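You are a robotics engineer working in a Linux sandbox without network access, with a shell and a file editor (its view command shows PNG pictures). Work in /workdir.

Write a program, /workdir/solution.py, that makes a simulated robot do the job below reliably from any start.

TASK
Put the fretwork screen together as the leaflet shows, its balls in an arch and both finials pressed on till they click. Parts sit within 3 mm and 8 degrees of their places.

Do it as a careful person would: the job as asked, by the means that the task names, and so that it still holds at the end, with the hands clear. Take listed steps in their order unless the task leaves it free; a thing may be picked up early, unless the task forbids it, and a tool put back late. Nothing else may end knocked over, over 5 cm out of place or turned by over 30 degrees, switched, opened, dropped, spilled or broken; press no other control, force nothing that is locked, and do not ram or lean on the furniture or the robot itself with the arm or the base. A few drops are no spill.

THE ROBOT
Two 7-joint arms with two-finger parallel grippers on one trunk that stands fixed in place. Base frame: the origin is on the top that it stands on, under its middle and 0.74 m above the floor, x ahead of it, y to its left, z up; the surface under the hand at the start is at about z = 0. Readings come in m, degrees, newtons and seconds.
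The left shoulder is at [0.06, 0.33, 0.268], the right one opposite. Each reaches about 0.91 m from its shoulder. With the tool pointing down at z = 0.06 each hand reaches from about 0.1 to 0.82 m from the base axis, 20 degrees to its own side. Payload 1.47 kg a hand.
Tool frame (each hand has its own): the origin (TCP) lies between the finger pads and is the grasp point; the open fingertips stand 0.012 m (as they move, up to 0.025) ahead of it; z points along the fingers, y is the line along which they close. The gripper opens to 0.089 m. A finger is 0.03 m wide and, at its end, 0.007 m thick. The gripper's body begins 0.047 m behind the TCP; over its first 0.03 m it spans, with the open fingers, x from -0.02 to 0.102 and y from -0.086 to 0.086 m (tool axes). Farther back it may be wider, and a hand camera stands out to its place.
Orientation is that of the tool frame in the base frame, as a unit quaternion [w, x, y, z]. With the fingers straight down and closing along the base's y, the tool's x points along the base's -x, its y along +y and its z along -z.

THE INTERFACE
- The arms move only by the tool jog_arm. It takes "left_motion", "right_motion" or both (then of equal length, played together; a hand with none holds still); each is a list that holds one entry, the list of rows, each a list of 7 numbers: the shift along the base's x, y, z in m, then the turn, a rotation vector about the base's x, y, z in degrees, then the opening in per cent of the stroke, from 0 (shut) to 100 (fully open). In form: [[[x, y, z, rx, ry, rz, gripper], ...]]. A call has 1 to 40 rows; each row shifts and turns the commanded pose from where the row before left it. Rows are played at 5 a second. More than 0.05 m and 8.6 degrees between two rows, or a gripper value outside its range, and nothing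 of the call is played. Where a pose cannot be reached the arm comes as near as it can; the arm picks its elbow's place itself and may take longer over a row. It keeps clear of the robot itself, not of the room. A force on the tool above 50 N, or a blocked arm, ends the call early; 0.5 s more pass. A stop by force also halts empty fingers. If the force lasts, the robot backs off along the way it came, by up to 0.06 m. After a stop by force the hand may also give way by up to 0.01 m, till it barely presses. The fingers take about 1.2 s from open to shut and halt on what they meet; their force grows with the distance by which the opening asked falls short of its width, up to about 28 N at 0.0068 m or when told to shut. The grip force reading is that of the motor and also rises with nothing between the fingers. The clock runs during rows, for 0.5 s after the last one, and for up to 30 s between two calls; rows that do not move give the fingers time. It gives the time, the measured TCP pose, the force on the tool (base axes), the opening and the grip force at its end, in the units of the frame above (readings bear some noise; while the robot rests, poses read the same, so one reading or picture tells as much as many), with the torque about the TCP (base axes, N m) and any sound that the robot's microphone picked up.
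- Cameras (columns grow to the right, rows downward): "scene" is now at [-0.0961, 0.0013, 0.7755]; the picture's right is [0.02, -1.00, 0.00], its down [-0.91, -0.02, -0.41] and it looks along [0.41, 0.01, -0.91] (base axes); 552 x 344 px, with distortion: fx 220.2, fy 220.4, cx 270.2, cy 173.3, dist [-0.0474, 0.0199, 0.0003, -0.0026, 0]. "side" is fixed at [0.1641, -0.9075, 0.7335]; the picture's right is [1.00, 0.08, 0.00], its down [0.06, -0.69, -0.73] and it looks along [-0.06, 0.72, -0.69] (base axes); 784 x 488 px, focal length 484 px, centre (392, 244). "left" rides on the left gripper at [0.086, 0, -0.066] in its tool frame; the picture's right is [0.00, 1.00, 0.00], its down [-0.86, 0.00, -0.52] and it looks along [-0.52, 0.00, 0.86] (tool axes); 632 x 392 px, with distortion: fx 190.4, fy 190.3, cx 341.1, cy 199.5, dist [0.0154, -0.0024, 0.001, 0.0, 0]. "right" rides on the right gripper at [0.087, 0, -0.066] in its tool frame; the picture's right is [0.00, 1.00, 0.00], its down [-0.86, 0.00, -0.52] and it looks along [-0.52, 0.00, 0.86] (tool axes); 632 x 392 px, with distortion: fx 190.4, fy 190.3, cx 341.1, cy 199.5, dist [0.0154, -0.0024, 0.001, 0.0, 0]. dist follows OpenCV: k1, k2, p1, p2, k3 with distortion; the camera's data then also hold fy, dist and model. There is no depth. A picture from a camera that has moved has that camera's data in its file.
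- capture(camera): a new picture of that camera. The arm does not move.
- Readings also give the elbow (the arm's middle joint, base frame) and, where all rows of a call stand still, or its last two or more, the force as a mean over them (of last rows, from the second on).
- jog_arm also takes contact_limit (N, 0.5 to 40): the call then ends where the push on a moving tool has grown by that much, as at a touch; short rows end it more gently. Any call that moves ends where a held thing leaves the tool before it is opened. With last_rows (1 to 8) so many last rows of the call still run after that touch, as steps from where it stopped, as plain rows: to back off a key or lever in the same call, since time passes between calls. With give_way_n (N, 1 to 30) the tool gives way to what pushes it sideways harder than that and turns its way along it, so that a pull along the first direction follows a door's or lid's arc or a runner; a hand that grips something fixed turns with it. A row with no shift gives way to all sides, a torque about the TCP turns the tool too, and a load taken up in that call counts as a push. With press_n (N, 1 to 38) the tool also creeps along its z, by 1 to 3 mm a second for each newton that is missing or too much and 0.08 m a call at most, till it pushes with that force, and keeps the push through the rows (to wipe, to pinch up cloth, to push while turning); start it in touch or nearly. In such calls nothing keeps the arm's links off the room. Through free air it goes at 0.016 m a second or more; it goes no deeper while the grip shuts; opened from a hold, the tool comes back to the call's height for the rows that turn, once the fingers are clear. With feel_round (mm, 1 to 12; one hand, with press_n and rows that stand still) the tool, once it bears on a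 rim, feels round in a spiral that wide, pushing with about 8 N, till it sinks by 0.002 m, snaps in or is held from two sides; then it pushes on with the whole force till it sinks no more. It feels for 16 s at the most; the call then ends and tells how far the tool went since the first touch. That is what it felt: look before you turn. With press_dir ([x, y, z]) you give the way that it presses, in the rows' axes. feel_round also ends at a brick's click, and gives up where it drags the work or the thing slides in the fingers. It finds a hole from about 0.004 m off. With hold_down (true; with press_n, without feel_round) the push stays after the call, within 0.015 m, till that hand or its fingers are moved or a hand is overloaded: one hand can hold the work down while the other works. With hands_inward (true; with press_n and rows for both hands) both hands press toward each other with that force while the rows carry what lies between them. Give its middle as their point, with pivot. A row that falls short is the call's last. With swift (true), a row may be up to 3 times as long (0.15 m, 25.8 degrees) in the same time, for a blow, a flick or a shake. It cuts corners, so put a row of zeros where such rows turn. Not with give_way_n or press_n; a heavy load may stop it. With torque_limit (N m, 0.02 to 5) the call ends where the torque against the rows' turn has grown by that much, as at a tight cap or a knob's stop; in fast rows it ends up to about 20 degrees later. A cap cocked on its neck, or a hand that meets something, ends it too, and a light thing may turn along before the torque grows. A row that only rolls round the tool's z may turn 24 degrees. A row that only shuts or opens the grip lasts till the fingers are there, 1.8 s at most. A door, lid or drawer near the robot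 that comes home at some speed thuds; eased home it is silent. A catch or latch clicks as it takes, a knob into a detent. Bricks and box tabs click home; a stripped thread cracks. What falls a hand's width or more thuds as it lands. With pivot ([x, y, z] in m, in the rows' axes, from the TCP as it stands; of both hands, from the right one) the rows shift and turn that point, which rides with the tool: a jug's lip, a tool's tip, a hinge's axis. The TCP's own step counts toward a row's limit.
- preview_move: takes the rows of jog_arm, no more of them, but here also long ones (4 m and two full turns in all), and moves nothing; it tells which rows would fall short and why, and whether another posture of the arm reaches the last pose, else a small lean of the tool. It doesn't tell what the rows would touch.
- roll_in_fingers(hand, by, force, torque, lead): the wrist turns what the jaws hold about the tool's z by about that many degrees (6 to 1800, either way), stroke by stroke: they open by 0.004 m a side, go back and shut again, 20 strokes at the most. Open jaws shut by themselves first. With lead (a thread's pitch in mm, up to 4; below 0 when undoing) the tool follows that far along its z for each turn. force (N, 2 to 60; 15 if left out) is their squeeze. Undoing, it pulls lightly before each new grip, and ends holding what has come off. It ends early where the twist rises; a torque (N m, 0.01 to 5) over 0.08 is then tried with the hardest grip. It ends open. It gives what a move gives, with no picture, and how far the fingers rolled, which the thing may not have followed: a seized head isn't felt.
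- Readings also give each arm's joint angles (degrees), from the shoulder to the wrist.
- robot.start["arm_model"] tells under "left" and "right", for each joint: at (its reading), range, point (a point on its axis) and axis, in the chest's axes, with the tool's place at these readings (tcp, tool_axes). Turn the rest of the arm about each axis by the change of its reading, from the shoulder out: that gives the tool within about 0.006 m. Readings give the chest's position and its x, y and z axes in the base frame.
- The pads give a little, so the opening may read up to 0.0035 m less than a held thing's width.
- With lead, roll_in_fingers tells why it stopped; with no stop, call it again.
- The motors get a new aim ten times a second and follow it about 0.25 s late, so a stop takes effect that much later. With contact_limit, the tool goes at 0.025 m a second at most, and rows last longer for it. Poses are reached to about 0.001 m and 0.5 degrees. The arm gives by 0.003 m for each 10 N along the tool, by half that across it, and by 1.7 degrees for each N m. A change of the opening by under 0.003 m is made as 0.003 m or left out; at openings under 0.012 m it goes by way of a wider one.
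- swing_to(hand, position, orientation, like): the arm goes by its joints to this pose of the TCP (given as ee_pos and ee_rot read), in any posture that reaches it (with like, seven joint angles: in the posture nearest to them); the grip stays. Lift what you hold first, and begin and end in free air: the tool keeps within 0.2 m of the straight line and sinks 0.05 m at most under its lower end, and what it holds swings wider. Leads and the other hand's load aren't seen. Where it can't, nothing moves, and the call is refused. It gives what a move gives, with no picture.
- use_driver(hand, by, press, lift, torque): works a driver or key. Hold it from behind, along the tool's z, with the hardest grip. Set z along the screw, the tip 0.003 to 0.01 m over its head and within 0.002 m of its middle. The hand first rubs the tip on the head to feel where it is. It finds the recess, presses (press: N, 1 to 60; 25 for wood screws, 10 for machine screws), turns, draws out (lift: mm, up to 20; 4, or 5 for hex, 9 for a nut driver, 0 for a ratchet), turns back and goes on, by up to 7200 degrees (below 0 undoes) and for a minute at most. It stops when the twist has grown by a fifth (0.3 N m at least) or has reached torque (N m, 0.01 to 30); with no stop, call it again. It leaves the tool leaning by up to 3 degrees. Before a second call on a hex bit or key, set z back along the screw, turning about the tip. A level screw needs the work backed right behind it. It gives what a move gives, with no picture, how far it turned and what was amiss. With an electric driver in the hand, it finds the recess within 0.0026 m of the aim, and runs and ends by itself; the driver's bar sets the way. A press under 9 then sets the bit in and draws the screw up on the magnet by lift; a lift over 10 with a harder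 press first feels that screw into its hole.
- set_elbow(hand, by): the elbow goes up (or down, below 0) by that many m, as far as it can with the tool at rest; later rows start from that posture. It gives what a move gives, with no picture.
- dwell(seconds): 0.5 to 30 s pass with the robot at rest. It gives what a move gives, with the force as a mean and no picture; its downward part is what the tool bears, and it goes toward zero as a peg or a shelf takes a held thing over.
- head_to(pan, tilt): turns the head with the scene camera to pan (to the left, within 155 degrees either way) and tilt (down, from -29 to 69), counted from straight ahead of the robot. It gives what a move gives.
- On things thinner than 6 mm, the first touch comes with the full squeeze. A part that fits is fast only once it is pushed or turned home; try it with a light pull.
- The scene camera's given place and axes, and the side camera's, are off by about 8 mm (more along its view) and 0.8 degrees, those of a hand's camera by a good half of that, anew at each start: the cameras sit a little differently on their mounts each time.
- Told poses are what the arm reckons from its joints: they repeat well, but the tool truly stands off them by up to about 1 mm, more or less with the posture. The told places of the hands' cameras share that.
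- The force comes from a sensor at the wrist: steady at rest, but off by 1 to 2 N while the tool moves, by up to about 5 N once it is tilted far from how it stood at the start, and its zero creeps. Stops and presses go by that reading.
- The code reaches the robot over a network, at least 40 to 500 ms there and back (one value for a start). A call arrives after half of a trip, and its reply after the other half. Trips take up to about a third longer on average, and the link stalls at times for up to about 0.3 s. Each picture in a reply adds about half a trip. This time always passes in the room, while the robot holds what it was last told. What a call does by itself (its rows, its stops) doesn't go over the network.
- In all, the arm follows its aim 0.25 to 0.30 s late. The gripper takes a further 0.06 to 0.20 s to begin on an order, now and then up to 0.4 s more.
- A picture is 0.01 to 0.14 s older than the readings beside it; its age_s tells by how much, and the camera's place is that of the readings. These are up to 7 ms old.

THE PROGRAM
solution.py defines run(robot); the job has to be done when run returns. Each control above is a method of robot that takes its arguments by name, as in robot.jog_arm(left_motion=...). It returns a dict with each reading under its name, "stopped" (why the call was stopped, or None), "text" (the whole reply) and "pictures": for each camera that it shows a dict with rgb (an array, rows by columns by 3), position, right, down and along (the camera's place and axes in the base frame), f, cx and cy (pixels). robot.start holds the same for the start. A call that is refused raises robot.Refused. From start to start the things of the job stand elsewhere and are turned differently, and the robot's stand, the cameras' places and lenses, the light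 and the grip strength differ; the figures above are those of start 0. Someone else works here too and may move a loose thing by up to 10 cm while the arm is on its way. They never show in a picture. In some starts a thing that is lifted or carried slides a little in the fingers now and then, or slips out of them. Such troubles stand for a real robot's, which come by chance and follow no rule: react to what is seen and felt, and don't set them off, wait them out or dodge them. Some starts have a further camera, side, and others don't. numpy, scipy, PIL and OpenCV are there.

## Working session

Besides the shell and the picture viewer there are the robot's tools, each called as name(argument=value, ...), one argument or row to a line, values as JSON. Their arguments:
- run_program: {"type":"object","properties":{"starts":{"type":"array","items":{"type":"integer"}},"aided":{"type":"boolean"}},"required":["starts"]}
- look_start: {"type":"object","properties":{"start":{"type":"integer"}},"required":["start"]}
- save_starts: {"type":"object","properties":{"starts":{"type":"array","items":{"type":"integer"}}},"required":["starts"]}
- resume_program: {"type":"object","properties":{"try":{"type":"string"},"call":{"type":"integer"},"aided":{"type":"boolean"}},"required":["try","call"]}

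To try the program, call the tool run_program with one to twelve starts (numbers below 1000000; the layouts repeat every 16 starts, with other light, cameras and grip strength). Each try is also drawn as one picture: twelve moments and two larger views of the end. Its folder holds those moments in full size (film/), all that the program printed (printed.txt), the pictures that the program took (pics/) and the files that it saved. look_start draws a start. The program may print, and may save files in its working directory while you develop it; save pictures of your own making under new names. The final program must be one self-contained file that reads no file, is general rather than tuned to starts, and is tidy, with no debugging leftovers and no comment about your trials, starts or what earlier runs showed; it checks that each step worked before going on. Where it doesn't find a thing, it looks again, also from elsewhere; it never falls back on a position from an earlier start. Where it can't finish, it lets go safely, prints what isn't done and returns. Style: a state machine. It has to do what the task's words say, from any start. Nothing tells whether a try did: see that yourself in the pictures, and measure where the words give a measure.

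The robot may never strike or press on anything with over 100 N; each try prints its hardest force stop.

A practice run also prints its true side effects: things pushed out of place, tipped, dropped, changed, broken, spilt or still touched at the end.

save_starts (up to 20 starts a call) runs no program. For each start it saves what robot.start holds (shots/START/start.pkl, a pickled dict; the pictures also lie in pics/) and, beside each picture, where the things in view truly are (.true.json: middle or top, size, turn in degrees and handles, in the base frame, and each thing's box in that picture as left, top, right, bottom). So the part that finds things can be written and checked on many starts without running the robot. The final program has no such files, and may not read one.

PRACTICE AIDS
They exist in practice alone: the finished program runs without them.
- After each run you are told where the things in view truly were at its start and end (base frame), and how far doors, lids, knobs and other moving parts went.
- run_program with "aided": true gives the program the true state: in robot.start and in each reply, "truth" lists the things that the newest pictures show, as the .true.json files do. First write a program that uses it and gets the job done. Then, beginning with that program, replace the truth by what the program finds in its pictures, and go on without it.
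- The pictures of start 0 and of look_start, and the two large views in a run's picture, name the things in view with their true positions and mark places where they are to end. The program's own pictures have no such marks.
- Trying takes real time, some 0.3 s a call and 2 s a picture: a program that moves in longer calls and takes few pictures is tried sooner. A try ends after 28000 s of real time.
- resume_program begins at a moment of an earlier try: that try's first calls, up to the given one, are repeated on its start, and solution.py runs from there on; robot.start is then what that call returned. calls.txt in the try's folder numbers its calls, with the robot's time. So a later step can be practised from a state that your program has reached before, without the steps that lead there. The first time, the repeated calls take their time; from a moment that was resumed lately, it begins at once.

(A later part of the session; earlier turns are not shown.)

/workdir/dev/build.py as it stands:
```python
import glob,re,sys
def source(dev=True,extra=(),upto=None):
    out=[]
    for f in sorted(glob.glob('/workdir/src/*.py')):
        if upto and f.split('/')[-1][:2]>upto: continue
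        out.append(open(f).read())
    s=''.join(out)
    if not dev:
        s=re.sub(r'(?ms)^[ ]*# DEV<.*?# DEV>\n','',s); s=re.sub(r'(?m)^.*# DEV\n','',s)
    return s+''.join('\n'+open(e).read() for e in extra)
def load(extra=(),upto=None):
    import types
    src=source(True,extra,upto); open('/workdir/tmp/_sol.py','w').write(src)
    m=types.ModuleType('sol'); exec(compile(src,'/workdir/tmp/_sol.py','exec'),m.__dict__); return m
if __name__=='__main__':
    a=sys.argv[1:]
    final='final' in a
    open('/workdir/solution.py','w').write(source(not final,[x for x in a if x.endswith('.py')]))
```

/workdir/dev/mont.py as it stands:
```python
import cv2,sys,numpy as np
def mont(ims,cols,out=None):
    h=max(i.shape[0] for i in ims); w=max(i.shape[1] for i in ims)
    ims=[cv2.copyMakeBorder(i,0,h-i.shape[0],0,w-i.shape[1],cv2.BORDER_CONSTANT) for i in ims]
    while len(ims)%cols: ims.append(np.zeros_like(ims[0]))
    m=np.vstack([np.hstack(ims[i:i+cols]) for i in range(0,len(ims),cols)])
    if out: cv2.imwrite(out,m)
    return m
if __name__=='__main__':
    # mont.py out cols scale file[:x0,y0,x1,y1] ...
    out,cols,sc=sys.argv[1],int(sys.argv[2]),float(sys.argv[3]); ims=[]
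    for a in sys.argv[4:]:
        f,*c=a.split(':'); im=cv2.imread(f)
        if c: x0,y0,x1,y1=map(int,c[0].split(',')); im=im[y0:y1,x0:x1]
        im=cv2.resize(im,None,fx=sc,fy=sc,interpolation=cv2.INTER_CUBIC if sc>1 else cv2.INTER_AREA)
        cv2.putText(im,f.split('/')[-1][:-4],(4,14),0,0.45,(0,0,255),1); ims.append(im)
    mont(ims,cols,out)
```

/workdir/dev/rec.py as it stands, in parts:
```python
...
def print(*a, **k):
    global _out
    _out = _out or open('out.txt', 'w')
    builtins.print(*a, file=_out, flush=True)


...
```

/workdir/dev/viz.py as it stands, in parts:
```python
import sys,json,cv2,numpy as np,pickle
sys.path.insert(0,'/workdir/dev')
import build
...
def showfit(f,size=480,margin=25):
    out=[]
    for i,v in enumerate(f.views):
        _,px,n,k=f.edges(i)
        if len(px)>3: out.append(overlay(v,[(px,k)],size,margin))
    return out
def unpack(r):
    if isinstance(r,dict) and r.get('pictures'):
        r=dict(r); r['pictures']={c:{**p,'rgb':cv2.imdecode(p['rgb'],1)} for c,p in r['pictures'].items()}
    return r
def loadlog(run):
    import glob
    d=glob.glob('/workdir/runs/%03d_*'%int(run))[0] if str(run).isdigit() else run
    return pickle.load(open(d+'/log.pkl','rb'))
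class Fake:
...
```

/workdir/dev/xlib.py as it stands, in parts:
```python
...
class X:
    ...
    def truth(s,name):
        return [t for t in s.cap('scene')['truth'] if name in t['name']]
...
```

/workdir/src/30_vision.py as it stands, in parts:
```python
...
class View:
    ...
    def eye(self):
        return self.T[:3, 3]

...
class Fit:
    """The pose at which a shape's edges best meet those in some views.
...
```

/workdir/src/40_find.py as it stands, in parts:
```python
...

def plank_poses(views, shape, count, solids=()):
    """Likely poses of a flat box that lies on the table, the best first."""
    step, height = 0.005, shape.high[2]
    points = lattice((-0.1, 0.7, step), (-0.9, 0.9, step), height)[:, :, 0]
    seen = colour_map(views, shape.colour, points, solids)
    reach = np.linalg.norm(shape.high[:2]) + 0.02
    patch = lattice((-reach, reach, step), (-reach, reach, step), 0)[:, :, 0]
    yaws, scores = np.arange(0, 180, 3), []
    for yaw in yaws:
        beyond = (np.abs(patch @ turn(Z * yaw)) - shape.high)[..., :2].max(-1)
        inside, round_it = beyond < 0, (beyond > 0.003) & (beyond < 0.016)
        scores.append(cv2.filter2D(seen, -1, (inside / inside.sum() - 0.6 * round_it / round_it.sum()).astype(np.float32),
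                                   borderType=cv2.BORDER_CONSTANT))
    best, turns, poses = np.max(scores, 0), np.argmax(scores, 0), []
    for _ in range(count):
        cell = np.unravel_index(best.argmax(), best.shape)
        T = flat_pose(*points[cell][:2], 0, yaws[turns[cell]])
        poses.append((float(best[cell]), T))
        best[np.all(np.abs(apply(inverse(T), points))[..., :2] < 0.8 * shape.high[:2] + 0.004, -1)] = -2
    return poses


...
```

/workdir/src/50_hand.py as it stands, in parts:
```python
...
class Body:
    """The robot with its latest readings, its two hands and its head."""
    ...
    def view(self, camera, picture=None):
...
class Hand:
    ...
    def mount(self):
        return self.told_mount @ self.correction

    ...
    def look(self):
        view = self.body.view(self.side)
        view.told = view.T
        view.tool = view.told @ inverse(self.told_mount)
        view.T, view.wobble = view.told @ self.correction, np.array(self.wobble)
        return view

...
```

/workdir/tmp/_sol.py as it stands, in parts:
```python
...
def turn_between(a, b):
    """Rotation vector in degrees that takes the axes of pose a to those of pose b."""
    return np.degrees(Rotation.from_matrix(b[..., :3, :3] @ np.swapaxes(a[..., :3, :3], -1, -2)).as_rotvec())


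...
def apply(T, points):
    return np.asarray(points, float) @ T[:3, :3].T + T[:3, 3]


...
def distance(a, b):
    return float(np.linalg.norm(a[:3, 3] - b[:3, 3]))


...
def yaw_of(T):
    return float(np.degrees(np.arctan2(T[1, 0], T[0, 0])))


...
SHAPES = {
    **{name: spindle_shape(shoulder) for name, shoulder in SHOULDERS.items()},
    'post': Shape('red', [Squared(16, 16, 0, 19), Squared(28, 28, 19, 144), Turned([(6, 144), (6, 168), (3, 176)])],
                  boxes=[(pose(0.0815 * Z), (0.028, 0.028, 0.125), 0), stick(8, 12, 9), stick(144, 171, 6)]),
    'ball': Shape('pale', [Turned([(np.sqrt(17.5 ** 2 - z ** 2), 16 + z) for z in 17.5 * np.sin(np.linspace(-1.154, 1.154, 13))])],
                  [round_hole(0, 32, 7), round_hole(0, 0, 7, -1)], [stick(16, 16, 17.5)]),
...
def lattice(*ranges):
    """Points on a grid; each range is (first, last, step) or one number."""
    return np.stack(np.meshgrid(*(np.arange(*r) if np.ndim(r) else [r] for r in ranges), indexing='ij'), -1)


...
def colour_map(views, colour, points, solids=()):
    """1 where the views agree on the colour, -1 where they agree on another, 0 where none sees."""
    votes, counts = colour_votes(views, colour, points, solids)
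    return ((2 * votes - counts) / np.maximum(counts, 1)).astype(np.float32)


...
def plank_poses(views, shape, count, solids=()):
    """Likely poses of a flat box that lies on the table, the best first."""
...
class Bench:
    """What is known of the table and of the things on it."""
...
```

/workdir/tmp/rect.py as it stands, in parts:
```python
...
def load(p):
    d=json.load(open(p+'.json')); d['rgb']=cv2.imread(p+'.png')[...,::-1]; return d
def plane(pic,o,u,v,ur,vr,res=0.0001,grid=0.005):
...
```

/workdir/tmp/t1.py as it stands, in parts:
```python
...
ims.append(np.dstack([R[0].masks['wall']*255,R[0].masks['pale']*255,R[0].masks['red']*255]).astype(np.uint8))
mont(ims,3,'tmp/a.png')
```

run_program(
  starts=[0,1,2,3,4,21,6,23],
  aided=true,
)

```text
start 0: the program ran to its end; ended at 111 s after 72 calls; force stops 0; side effects: none; picture: runs/009_start0/film.png
truly, at the start (base frame, m): low spindle middle [0.205, 0.377, 0.086], turned -82.0 degrees; maple ball middle [0.11, -0.024, 0.016], turned -161.0 degrees; middle spindle middle [0.189, 0.496, 0.086], turned -82.0 degrees; maple ball middle [0.128, -0.219, 0.016], turned -135.0 degrees; high spindle middle [0.213, 0.317, 0.086], turned -82.0 degrees; maple ball middle [0.219, -0.42, 0.028], turned -123.0 degrees; middle spindle middle [0.197, 0.436, 0.086], turned -82.0 degrees; maple ball middle [0.36, -0.559, 0.017], turned -100.0 degrees; low spindle middle [0.276, 0.416, 0.086], turned -82.0 degrees; maple ball middle [0.132, -0.528, 0.016], turned 92.0 degrees; end post middle [0.266, 0.491, 0.095], turned -82.0 degrees; end post middle [0.285, 0.342, 0.095], turned -82.0 degrees; top rail middle [0.327, -0.015, 0.009], turned 85.0 degrees; acorn finial middle [0.242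, -0.533, 0.012], turned 28.0 degrees; acorn finial middle [0.323, -0.312, 0.012], turned 139.0 degrees; leaflet middle [0.484, -0.329, 0.133], turned -89.0 degrees
truly, at the end (base frame, m): low spindle middle [0.205, 0.377, 0.086], turned -82.0 degrees; maple ball middle [0.11, -0.024, 0.016], turned -161.0 degrees; middle spindle middle [0.189, 0.496, 0.086], turned -82.0 degrees; maple ball middle [0.128, -0.219, 0.016], turned -135.0 degrees; high spindle middle [0.213, 0.317, 0.086], turned -82.0 degrees; maple ball middle [0.219, -0.42, 0.028], turned -123.0 degrees; middle spindle middle [0.197, 0.436, 0.086], turned -82.0 degrees; maple ball middle [0.36, -0.559, 0.017], turned -100.0 degrees; low spindle middle [0.276, 0.416, 0.086], turned -82.0 degrees; maple ball middle [0.132, -0.528, 0.016], turned 92.0 degrees; end post middle [0.266, 0.491, 0.095], turned -82.0 degrees; end post middle [0.285, 0.342, 0.095], turned -82.0 degrees; top rail middle [0.327, -0.015, 0.009], turned 85.0 degrees; acorn finial middle [0.242, -0.533, 0.012], turned 28.0 degrees; acorn finial middle [0.323, -0.312, 0.012], turned 139.0 degrees

start 1: the program ran to its end; ended at 99 s after 72 calls; force stops 0; side effects: none; picture: runs/009_start1/film.png
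truly, at the start (base frame, m): low spindle middle [0.284, 0.264, 0.086], turned -98.0 degrees; maple ball middle [0.123, -0.451, 0.016], turned -41.0 degrees; middle spindle middle [0.301, 0.383, 0.086], turned -98.0 degrees; maple ball middle [0.33, -0.292, 0.016], turned -33.0 degrees; high spindle middle [0.275, 0.204, 0.086], turned -98.0 degrees; maple ball middle [0.119, -0.554, 0.016], turned -144.0 degrees; middle spindle middle [0.292, 0.323, 0.086], turned -98.0 degrees; maple ball middle [0.192, -0.578, 0.016], turned 120.0 degrees; low spindle middle [0.362, 0.283, 0.086], turned -98.0 degrees; maple ball middle [0.208, -0.454, 0.028], turned -155.0 degrees; end post middle [0.373, 0.357, 0.095], turned -98.0 degrees; end post middle [0.352, 0.209, 0.095], turned -98.0 degrees; top rail middle [0.275, -0.041, 0.009], turned -94.0 degrees; acorn finial middle [0.145, -0.237, 0.012], turned -88.0 degrees; acorn finial middle [0.347, -0.486, 0.012], turned 169.0 degrees; leaflet middle [0.48, -0.408, 0.133], turned -89.0 degrees
truly, at the end (base frame, m): low spindle middle [0.284, 0.264, 0.086], turned -98.0 degrees; maple ball middle [0.123, -0.451, 0.016], turned -41.0 degrees; middle spindle middle [0.301, 0.383, 0.086], turned -98.0 degrees; maple ball middle [0.33, -0.292, 0.016], turned -33.0 degrees; high spindle middle [0.275, 0.204, 0.086], turned -98.0 degrees; maple ball middle [0.119, -0.554, 0.016], turned -144.0 degrees; middle spindle middle [0.292, 0.323, 0.086], turned -98.0 degrees; maple ball middle [0.192, -0.578, 0.016], turned 120.0 degrees; low spindle middle [0.362, 0.283, 0.086], turned -98.0 degrees; maple ball middle [0.208, -0.454, 0.028], turned -155.0 degrees; end post middle [0.373, 0.357, 0.095], turned -98.0 degrees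; end post middle [0.352, 0.209, 0.095], turned -98.0 degrees; top rail middle [0.275, -0.041, 0.009], turned -94.0 degrees; acorn finial middle [0.145, -0.237, 0.012], turned -88.0 degrees; acorn finial middle [0.347, -0.486, 0.012], turned 169.0 degrees

start 2: the program ran to its end; ended at 99 s after 73 calls; force stops 0; side effects: none; picture: runs/009_start2/film.png
truly, at the start (base frame, m): low spindle middle [0.176, 0.177, 0.086], turned -89.0 degrees; maple ball middle [0.163, -0.69, 0.016], turned -172.0 degrees; middle spindle middle [0.175, 0.297, 0.086], turned -89.0 degrees; maple ball middle [0.278, -0.544, 0.028], turned -159.0 degrees; high spindle middle [0.176, 0.117, 0.086], turned -89.0 degrees; maple ball middle [0.323, -0.636, 0.016], turned -2.0 degrees; middle spindle middle [0.175, 0.237, 0.086], turned -89.0 degrees; maple ball middle [0.329, -0.431, 0.016], turned -46.0 degrees; low spindle middle [0.25, 0.208, 0.086], turned -89.0 degrees; maple ball middle [0.119, -0.481, 0.016], turned -176.0 degrees; end post middle [0.25, 0.283, 0.095], turned -89.0 degrees; end post middle [0.251, 0.133, 0.095], turned -89.0 degrees; top rail middle [0.296, -0.132, 0.009], turned -89.0 degrees; acorn finial middle [0.231, -0.415, 0.024], turned 37.0 degrees; acorn finial middle [0.116, -0.574, 0.012], turned 104.0 degrees; leaflet middle [0.477, -0.375, 0.133], turned -90.0 degrees
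truly, at the end (base frame, m): low spindle middle [0.176, 0.177, 0.086], turned -89.0 degrees; maple ball middle [0.163, -0.69, 0.016], turned -172.0 degrees; middle spindle middle [0.175, 0.297, 0.086], turned -89.0 degrees; maple ball middle [0.278, -0.544, 0.028], turned -159.0 degrees; high spindle middle [0.176, 0.117, 0.086], turned -89.0 degrees; maple ball middle [0.323, -0.636, 0.016], turned -2.0 degrees; middle spindle middle [0.175, 0.237, 0.086], turned -89.0 degrees; maple ball middle [0.329, -0.431, 0.016], turned -46.0 degrees; low spindle middle [0.25, 0.208, 0.086], turned -89.0 degrees; maple ball middle [0.119, -0.481, 0.016], turned -176.0 degrees; end post middle [0.25, 0.283, 0.095], turned -89.0 degrees; end post middle [0.251, 0.133, 0.095], turned -89.0 degrees; top rail middle [0.296, -0.132, 0.009], turned -89.0 degrees; acorn finial middle [0.231, -0.415, 0.024], turned 37.0 degrees; acorn finial middle [0.116, -0.574, 0.012], turned 104.0 degrees

start 3: the program ran to its end; ended at 98 s after 72 calls; force stops 0; side effects: none; picture: runs/009_start3/film.png
truly, at the start (base frame, m): low spindle middle [0.185, 0.254, 0.086], turned -83.0 degrees; maple ball middle [0.122, -0.249, 0.016], turned -165.0 degrees; middle spindle middle [0.171, 0.374, 0.086], turned -83.0 degrees; maple ball middle [0.246, -0.493, 0.028], turned 59.0 degrees; high spindle middle [0.192, 0.195, 0.086], turned -83.0 degrees; maple ball middle [0.256, -0.324, 0.028], turned -31.0 degrees; middle spindle middle [0.178, 0.314, 0.086], turned -83.0 degrees; maple ball middle [0.328, -0.436, 0.016], turned 79.0 degrees; low spindle middle [0.256, 0.293, 0.086], turned -83.0 degrees; maple ball middle [0.242, -0.577, 0.016], turned -156.0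 degrees; end post middle [0.247, 0.367, 0.095], turned -83.0 degrees; end post middle [0.264, 0.219, 0.095], turned -83.0 degrees; top rail middle [0.26, -0.038, 0.009], turned -95.0 degrees; acorn finial middle [0.114, -0.416, 0.012], turned 86.0 degrees; acorn finial middle [0.13, -0.522, 0.012], turned 110.0 degrees; bottom rail middle [0.19, -0.05, 0.013], turned -90.0 degrees
truly, at the end (base frame, m): low spindle middle [0.185, 0.254, 0.086], turned -83.0 degrees; maple ball middle [0.122, -0.249, 0.016], turned -165.0 degrees; middle spindle middle [0.171, 0.374, 0.086], turned -83.0 degrees; maple ball middle [0.246, -0.493, 0.028], turned 59.0 degrees; high spindle middle [0.192, 0.195, 0.086], turned -83.0 degrees; maple ball middle [0.256, -0.324, 0.028], turned -31.0 degrees; middle spindle middle [0.178, 0.314, 0.086], turned -83.0 degrees; maple ball middle [0.328, -0.436, 0.016], turned 79.0 degrees; low spindle middle [0.256, 0.293, 0.086], turned -83.0 degrees; maple ball middle [0.242, -0.577, 0.016], turned -156.0 degrees; end post middle [0.247, 0.367, 0.095], turned -83.0 degrees; end post middle [0.264, 0.219, 0.095], turned -83.0 degrees; top rail middle [0.26, -0.038, 0.009], turned -95.0 degrees; acorn finial middle [0.114, -0.416, 0.012], turned 86.0 degrees; acorn finial middle [0.13, -0.522, 0.012], turned 110.0 degrees

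start 4: the program ran to its end; ended at 103 s after 73 calls; force stops 0; side effects: none; picture: runs/009_start4/film.png
truly, at the start (base frame, m): low spindle middle [0.225, 0.213, 0.086], turned -80.0 degrees; maple ball middle [0.265, -0.266, 0.017], turned -39.0 degrees; middle spindle middle [0.204, 0.331, 0.086], turned -80.0 degrees; maple ball middle [0.114, -0.495, 0.016], turned -162.0 degrees; high spindle middle [0.235, 0.154, 0.086], turned -80.0 degrees; maple ball middle [0.139, -0.591, 0.016], turned 80.0 degrees; middle spindle middle [0.214, 0.272, 0.086], turned -80.0 degrees; maple ball middle [0.205, -0.676, 0.016], turned -5.0 degrees; low spindle middle [0.293, 0.255, 0.086], turned -80.0 degrees; maple ball middle [0.219, -0.438, 0.028], turned -153.0 degrees; end post middle [0.28, 0.329, 0.095], turned -80.0 degrees; end post middle [0.306, 0.181, 0.095], turned -80.0 degrees; top rail middle [0.356, -0.122, 0.009], turned 90.0 degrees; acorn finial middle [0.279, -0.146, 0.012], turned -177.0 degrees; acorn finial middle [0.343, -0.416, 0.012], turned -144.0 degrees; leaflet middle [0.505, -0.366, 0.133], turned -90.0 degrees
truly, at the end (base frame, m): low spindle middle [0.225, 0.213, 0.086], turned -80.0 degrees; maple ball middle [0.265, -0.266, 0.017], turned -39.0 degrees; middle spindle middle [0.204, 0.331, 0.086], turned -80.0 degrees; maple ball middle [0.114, -0.495, 0.016], turned -162.0 degrees; high spindle middle [0.235, 0.154, 0.086], turned -80.0 degrees; maple ball middle [0.139, -0.591, 0.016], turned 80.0 degrees; middle spindle middle [0.214, 0.272, 0.086], turned -80.0 degrees; maple ball middle [0.205, -0.676, 0.016], turned -5.0 degrees; low spindle middle [0.293, 0.255, 0.086], turned -80.0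 degrees; maple ball middle [0.219, -0.438, 0.028], turned -153.0 degrees; end post middle [0.28, 0.329, 0.095], turned -80.0 degrees; end post middle [0.306, 0.181, 0.095], turned -80.0 degrees; top rail middle [0.356, -0.122, 0.009], turned 90.0 degrees; acorn finial middle [0.279, -0.146, 0.012], turned -177.0 degrees; acorn finial middle [0.343, -0.416, 0.012], turned -144.0 degrees

start 21: the program ran to its end; ended at 104 s after 74 calls; force stops 0; side effects: none; picture: runs/009_start21/film.png
truly, at the start (base frame, m): low spindle middle [0.249, 0.218, 0.086], turned -101.0 degrees; maple ball middle [0.201, -0.366, 0.02], turned 179.0 degrees; middle spindle middle [0.272, 0.336, 0.086], turned -101.0 degrees; maple ball middle [0.339, -0.418, 0.016], turned 123.0 degrees; high spindle middle [0.238, 0.159, 0.086], turned -101.0 degrees; maple ball middle [0.185, -0.658, 0.016], turned 168.0 degrees; middle spindle middle [0.26, 0.277, 0.086], turned -101.0 degrees; maple ball middle [0.342, -0.482, 0.016], turned 55.0 degrees; low spindle middle [0.328, 0.233, 0.086], turned -101.0 degrees; maple ball middle [0.105, -0.635, 0.016], turned -60.0 degrees; end post middle [0.342, 0.307, 0.095], turned -101.0 degrees; end post middle [0.314, 0.16, 0.095], turned -101.0 degrees; top rail middle [0.297, -0.111, 0.009], turned -91.0 degrees; acorn finial middle [0.271, -0.671, 0.012], turned -121.0 degrees; acorn finial middle [0.137, -0.551, 0.012], turned 11.0 degrees; peg board middle [0.23, -0.51, 0.011], turned -90.0 degrees
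truly, at the end (base frame, m): low spindle middle [0.249, 0.218, 0.086], turned -101.0 degrees; maple ball middle [0.201, -0.366, 0.02], turned 179.0 degrees; middle spindle middle [0.272, 0.336, 0.086], turned -101.0 degrees; maple ball middle [0.339, -0.418, 0.016], turned 123.0 degrees; high spindle middle [0.238, 0.159, 0.086], turned -101.0 degrees; maple ball middle [0.185, -0.658, 0.016], turned 168.0 degrees; middle spindle middle [0.26, 0.277, 0.086], turned -101.0 degrees; maple ball middle [0.342, -0.482, 0.016], turned 55.0 degrees; low spindle middle [0.328, 0.233, 0.086], turned -101.0 degrees; maple ball middle [0.105, -0.635, 0.016], turned -60.0 degrees; end post middle [0.342, 0.307, 0.095], turned -101.0 degrees; end post middle [0.314, 0.16, 0.095], turned -101.0 degrees; top rail middle [0.297, -0.111, 0.009], turned -91.0 degrees; acorn finial middle [0.271, -0.671, 0.012], turned -121.0 degrees; acorn finial middle [0.137, -0.551, 0.012], turned 11.0 degrees

start 6: the program ran to its end; ended at 116 s after 74 calls; force stops 0; side effects: none; picture: runs/009_start6/film.png
truly, at the start (base frame, m): low spindle middle [0.177, 0.183, 0.086], turned -84.0 degrees; maple ball middle [0.275, -0.178, 0.016], turned -65.0 degrees; middle spindle middle [0.165, 0.302, 0.086], turned -84.0 degrees; maple ball middle [0.247, -0.559, 0.028], turned 13.0 degrees; high spindle middle [0.183, 0.123, 0.086], turned -84.0 degrees; maple ball middle [0.122, -0.502, 0.016], turned -43.0 degrees; middle spindle middle [0.171, 0.243, 0.086], turned -84.0 degrees; maple ball middle [0.198, -0.736, 0.017], turned -1.0 degrees; low spindle middle [0.249, 0.22, 0.086], turned -84.0 degrees; maple ball middle [0.145, -0.651, 0.016], turned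 -31.0 degrees; end post middle [0.241, 0.295, 0.095], turned -84.0 degrees; end post middle [0.256, 0.146, 0.095], turned -84.0 degrees; top rail middle [0.481, 0.059, 0.009], turned -86.0 degrees; acorn finial middle [0.145, -0.583, 0.02], turned 158.0 degrees; acorn finial middle [0.351, -0.471, 0.012], turned 15.0 degrees; bottom rail middle [0.19, -0.15, 0.013], turned -90.0 degrees
truly, at the end (base frame, m): low spindle middle [0.177, 0.183, 0.086], turned -84.0 degrees; maple ball middle [0.275, -0.178, 0.016], turned -65.0 degrees; middle spindle middle [0.165, 0.302, 0.086], turned -84.0 degrees; maple ball middle [0.247, -0.559, 0.028], turned 13.0 degrees; high spindle middle [0.183, 0.123, 0.086], turned -84.0 degrees; maple ball middle [0.122, -0.502, 0.016], turned -43.0 degrees; middle spindle middle [0.171, 0.243, 0.086], turned -84.0 degrees; maple ball middle [0.198, -0.736, 0.017], turned -1.0 degrees; low spindle middle [0.249, 0.22, 0.086], turned -84.0 degrees; maple ball middle [0.145, -0.651, 0.016], turned -31.0 degrees; end post middle [0.241, 0.295, 0.095], turned -84.0 degrees; end post middle [0.256, 0.146, 0.095], turned -84.0 degrees; top rail middle [0.481, 0.059, 0.009], turned -86.0 degrees; acorn finial middle [0.145, -0.583, 0.02], turned 158.0 degrees; acorn finial middle [0.351, -0.471, 0.012], turned 15.0 degrees

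start 23: the program ran to its end; ended at 98 s after 73 calls; force stops 0; side effects: none; picture: runs/009_start23/film.png
truly, at the start (base frame, m): low spindle middle [0.175, 0.511, 0.086], turned -113.0 degrees; maple ball middle [0.353, 0.185, 0.016], turned 118.0 degrees; middle spindle middle [0.222, 0.621, 0.086], turned -113.0 degrees; maple ball middle [0.356, -0.207, 0.016], turned 162.0 degrees; high spindle middle [0.152, 0.455, 0.086], turned -113.0 degrees; maple ball middle [0.326, -0.263, 0.016], turned 13.0 degrees; middle spindle middle [0.199, 0.566, 0.086], turned -113.0 degrees; maple ball middle [0.256, -0.382, 0.016], turned 141.0 degrees; low spindle middle [0.256, 0.509, 0.086], turned -113.0 degrees; maple ball middle [0.272, -0.302, 0.028], turned -9.0 degrees; end post middle [0.285, 0.578, 0.095], turned -113.0 degrees; end post middle [0.226, 0.44, 0.095], turned -113.0 degrees; top rail middle [0.275, 0.147, 0.009], turned -83.0 degrees; acorn finial middle [0.117, 0.023, 0.012], turned -79.0 degrees; acorn finial middle [0.125, -0.112, 0.012], turned 76.0 degrees; leaflet middle [0.494, -0.1, 0.133], turned -87.0 degrees
truly, at the end (base frame, m): low spindle middle [0.175, 0.511, 0.086], turned -113.0 degrees; maple ball middle [0.353, 0.185, 0.016], turned 118.0 degrees; middle spindle middle [0.222, 0.621, 0.086], turned -113.0 degrees; maple ball middle [0.356, -0.207, 0.016], turned 162.0 degrees; high spindle middle [0.152, 0.455, 0.086], turned -113.0 degrees; maple ball middle [0.326, -0.263, 0.016], turned 13.0 degrees; middle spindle middle [0.199, 0.566, 0.086], turned -113.0 degrees; maple ball middle [0.256, -0.382, 0.016], turned 141.0 degrees; low spindle middle [0.256, 0.509, 0.086], turned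 -113.0 degrees; maple ball middle [0.272, -0.302, 0.028], turned -9.0 degrees; end post middle [0.285, 0.578, 0.095], turned -113.0 degrees; end post middle [0.226, 0.44, 0.095], turned -113.0 degrees; top rail middle [0.275, 0.147, 0.009], turned -83.0 degrees; acorn finial middle [0.117, 0.023, 0.012], turned -79.0 degrees; acorn finial middle [0.125, -0.112, 0.012], turned 76.0 degrees
```

```bash
cd /workdir; cat > dev/data.py <<'E'
from viz import *
import glob
def replay(S,run):
    """-> body, head view, {side:[views]}, truth list"""
    log=loadlog(run); bench=S.Bench(); b=S.Body(Fake(log),bench); views={'left':[],'right':[],'scene':[]}; truth={}
    for c in ('scene','left','right'): b.view(c,b.robot.start['pictures'][c])
    for n,kw,r in log:
        if n=='note' or isinstance(r,str): continue
        for t in r.get('truth',[]) or []:
            truth[(t['name'],tuple(np.round(t['centre'],2)))]=t
        if n=='start': continue
        if n=='capture':
            c=kw['camera']; pic=unpack(r)['pictures'][c]
            if c=='scene': views[c].append(b.view(c,pic))
            else:
                h=b.hands[c=='right']; b.robot.capture=lambda camera:{'pictures':{camera:pic}}; views[c].append(h.look())
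        else: b.readings.update(r)
    return b,views,list(truth.values())
def runs(pat): return sorted(glob.glob('/workdir/runs/'+pat),key=lambda s:int(s.split('start')[-1])%16)
def coarse_rail(S,head):
    rails=[T for _,T in S.plank_poses([head],S.SHAPES['top rail'],2)]
    return max(rails,key=lambda T:S.colour_map([head],'pale',S.apply(T,S.lattice((-.1,.1,.01),(-.03,.031,.06),.01))).mean())
def calibrate(S,h,views,rail,n=4):
    shape=S.SHAPES['bottom rail']; vs=views[:n]
    for v in views: v.T=v.told; v.wobble=np.array((3,.3))
    T=max((T for _,T in S.plank_poses(vs,shape,2)),key=lambda T:-S.distance(T,rail))
    f=S.Fit(shape,T,vs,(8,8,.3,.1,.1,3),reach=.012,mount=(5,5,5,.6,.6,.6))
    for v in vs: v.T=v.told@f.mount; v.wobble=np.array((.5,.1))
    g=S.Fit(shape,f.T,vs,(8,8,.3,.1,.1,3),reach=.004,mount=(5,5,5,.6,.6,.6))
    h.correction=f.mount@g.mount
    for v in views: v.T=v.told@h.correction; v.wobble=np.array((.6,.1))
    return g
E
cat > tmp/t7.py <<'E'
import sys; sys.path.insert(0,'/workdir/dev')
from data import *
S=build.load(); ims=[]
for run in runs('00[89]_*'):
    b,V,tr=replay(S,run); rail=coarse_rail(S,V['scene'][0]); t=[x for x in tr if x['name']=='bottom rail']
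    for h in b.hands:
        g=calibrate(S,h,V[h.side],rail); d=g.T[:3,3]-(np.array(t[0]['centre'])*[1,1,0] if t else 0)
        w=g.state[12:].reshape(-1,6)
        print(run[-7:],h.side[0],'rail',(d*1000).round(1),'yaw %.2f'%S.yaw_of(g.T),'mount',(h.correction[:3,3]*1000).round(1),S.turn_between(np.eye(4),h.correction).round(2),'q %.2f'%g.quality,g.seen,'wob %.2f %.2f'%(w[:,:3].std()*1000,np.degrees(w[:,3:].std())))
    if len(ims)<4: ims+=showfit(g,800)
mont([ims[1],ims[3]],1,'tmp/a.png')
E
python3 tmp/t7.py
```

```text
_start0 l rail [139.9 -14.6  -0.2] yaw 85.29 mount [-3.3  7.9 -3.6] [0.05 0.34 0.1 ] q 0.80 728 wob 0.31 0.07
_start0 r rail [-0.9 -0.1 -0. ] yaw 90.00 mount [ 4.2  5.  -2.4] [-0.33  0.27  0.06] q 0.94 754 wob 0.06 0.02
_start1 l rail [-1.8  0.3  0. ] yaw 89.86 mount [0.5 1.6 0.6] [-0.52 -0.05 -0.23] q 0.97 789 wob 0.06 0.02
_start1 r rail [-0.6 -1.   0. ] yaw 90.01 mount [-1.5 -1.3 -0.1] [0.12 0.18 0.17] q 0.95 791 wob 0.08 0.02
_start2 l rail [ 1.  -0.3  0. ] yaw 89.82 mount [ 1.7  4.  -5.7] [-0.41 -0.15 -0.03] q 0.92 798 wob 0.06 0.02
_start2 r rail [106.6  18.   -0.2] yaw 90.55 mount [ 3.2  4.6 -8.2] [ 0.37 -0.46  0.13] q 0.80 794 wob 0.27 0.06
_start3 l rail [-1.4 -0.5 -0. ] yaw 89.71 mount [ 4.4 -1.1 -5.3] [-0.18  0.5   0.08] q 0.96 800 wob 0.06 0.02
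_start3 r rail [ 0.5 -1.5  0. ] yaw 89.84 mount [-3.7 -1.3 -0.2] [-0.26  0.08 -0.1 ] q 0.95 801 wob 0.09 0.02
_start4 l rail [165.2  27.3  -0.1] yaw 90.22 mount [-2.1  8.2 -0.5] [-0.16  0.41 -0.15] q 0.81 545 wob 0.19 0.04
_start4 r rail [ 1.2 -1.4  0.1] yaw 90.32 mount [-0.9 -2.2  4.5] [-0.89  0.05 -0.53] q 0.94 788 wob 0.13 0.02
_start5 l rail [-2.1  0.2  0. ] yaw 90.09 mount [-0.6 -1.9 -3.6] [-0.1  -0.03 -0.16] q 0.93 792 wob 0.06 0.02
_start5 r rail [107.9  36.7  -0.1] yaw 89.02 mount [ 3.8  6.8 -3. ] [-0.09 -0.3   0.08] q 0.76 751 wob 0.23 0.05
start21 l rail [107.7  38.1  -0.1] yaw 88.92 mount [ 2.7  1.  -7.2] [ 0.45 -0.22 -0.24] q 0.78 817 wob 0.26 0.06
start21 r rail [108.1  37.7  -0.1] yaw 89.25 mount [-0.3  7.  -8.3] [-0.13 -0.15  0.34] q 0.75 801 wob 0.19 0.04
_start6 l rail [293.5 207.9  -0.1] yaw 93.88 mount [ 0.3  0.  -5.4] [ 0.64  0.23 -0.32] q 0.72 395 wob 0.10 0.03
_start6 r rail [ 0.1 -0.5  0. ] yaw 89.99 mount [-2.2 -3.1 -0.9] [-0.39  0.15  0.15] q 0.90 792 wob 0.05 0.01
start23 l rail [ 0.9 -0.2  0. ] yaw 90.20 mount [ 4.1 -5.6 -7.1] [-0.12 -0.12  0.14] q 0.95 795 wob 0.08 0.02
start23 r rail [0.1 0.6 0. ] yaw 89.81 mount [ 3.1 -2.1  6.8] [-0.18  0.08 -0.  ] q 0.92 790 wob 0.05 0.01
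_start7 l rail [-0.5  0.8  0. ] yaw 90.14 mount [ 2.8  0.3 -2.3] [-0.67  0.1   0.11] q 0.96 790 wob 0.05 0.01
_start7 r rail [-1.6 -0.8  0. ] yaw 90.07 mount [-5.1  0.9 -2.6] [-0.54 -0.23 -0.09] q 0.91 790 wob 0.05 0.01
```

View /workdir/tmp/a.png

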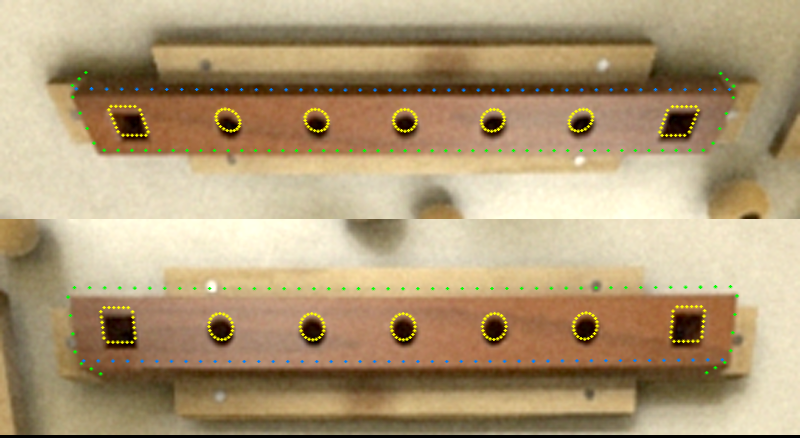

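```bash
cd /workdir; python3 - <<'E'
s=open('src/40_find.py').read()
s=s.replace("def plank_poses(views, shape, count, solids=()):","def plank_poses(views, shape, count, solids=(), near=None):")
s=s.replace("""    for _ in range(count):
        cell""","""    if near is not None:
        best[np.linalg.norm(points[..., :2] - near[:2, 3], axis=-1) > 0.032] = -2
    for _ in range(count):
        cell""")
s=s.replace("< 0.8 * shape.high[:2] + 0.004, -1)] = -2","< shape.high[:2] + 0.015, -1)] = -2")
open('src/40_find.py','w').write(s)
s=open('dev/data.py').read()
s=s.replace("T=max((T for _,T in S.plank_poses(vs,shape,2)),key=lambda T:-S.distance(T,rail))","T=S.plank_poses(vs,shape,1,near=rail)[0][1]")
open('dev/data.py','w').write(s)
E
cat > tmp/t7.py <<'E'
import sys; sys.path.insert(0,'/workdir/dev')
from data import *
sys.path.insert(0,'tmp'); from rect import plane
S=build.load(); ims=[]; store={}
for run in runs('00[89]_*'):
    b,V,tr=replay(S,run); rail=coarse_rail(S,V['scene'][0]); t=[x for x in tr if x['name']=='bottom rail']
    s=run[-7:]
    for h in b.hands:
        g=calibrate(S,h,V[h.side],rail); d=g.T[:3,3]-(np.array(t[0]['centre'])*[1,1,0] if t else 0)
        s+=' %s %s %.2f q%.2f'%(h.side[0],(d*1000).round(1)[:2],S.yaw_of(g.T),g.quality)
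        v=V[h.side][3]; med=np.percentile([x.rgb for x in V[h.side]],70,axis=0).astype(np.uint8); M=h.mount
        pic=dict(rgb=med,position=M[:3,3],right=M[:3,0],down=M[:3,1],along=M[:3,2],f=v.focal[0],fy=v.focal[1],cx=v.centre[0],cy=v.centre[1],dist=v.lens)
        ims.append(np.hstack([plane(pic,[.015,y,0],[0,1,0],[0,0,1],(-.008,.008),(0,.02),0.0001,0.002) for y in (-.048,.048)]))
    print(s)
mont(ims,5,'tmp/a.png')
E
python3 tmp/t7.py
```

```text
_start0 l [ 0.9 -0.4] 90.11 q0.94 r [-0.9 -0.1] 90.00 q0.94
_start1 l [-1.8  0.3] 89.86 q0.97 r [-0.6 -1. ] 90.01 q0.95
_start2 l [ 1.  -0.3] 89.82 q0.92 r [-0.6  0.3] 90.14 q0.93
_start3 l [-1.4 -0.5] 89.71 q0.96 r [ 0.5 -1.5] 89.84 q0.95
_start4 l [-1.3 -0.3] 90.02 q0.94 r [ 1.2 -1.4] 90.32 q0.94
_start5 l [-2.1  0.2] 90.09 q0.93 r [-1.2 -1.6] 90.05 q0.93
start21 l [-1.3  1.1] 89.66 q0.92 r [-0.8 -1. ] 90.27 q0.91
_start6 l [-1.   0.5] 89.64 q0.93 r [ 0.1 -0.5] 89.99 q0.90
start23 l [ 0.9 -0.2] 90.20 q0.95 r [0.1 0.6] 89.81 q0.92
_start7 l [-0.5  0.8] 90.14 q0.96 r [-1.6 -0.8] 90.07 q0.91
```

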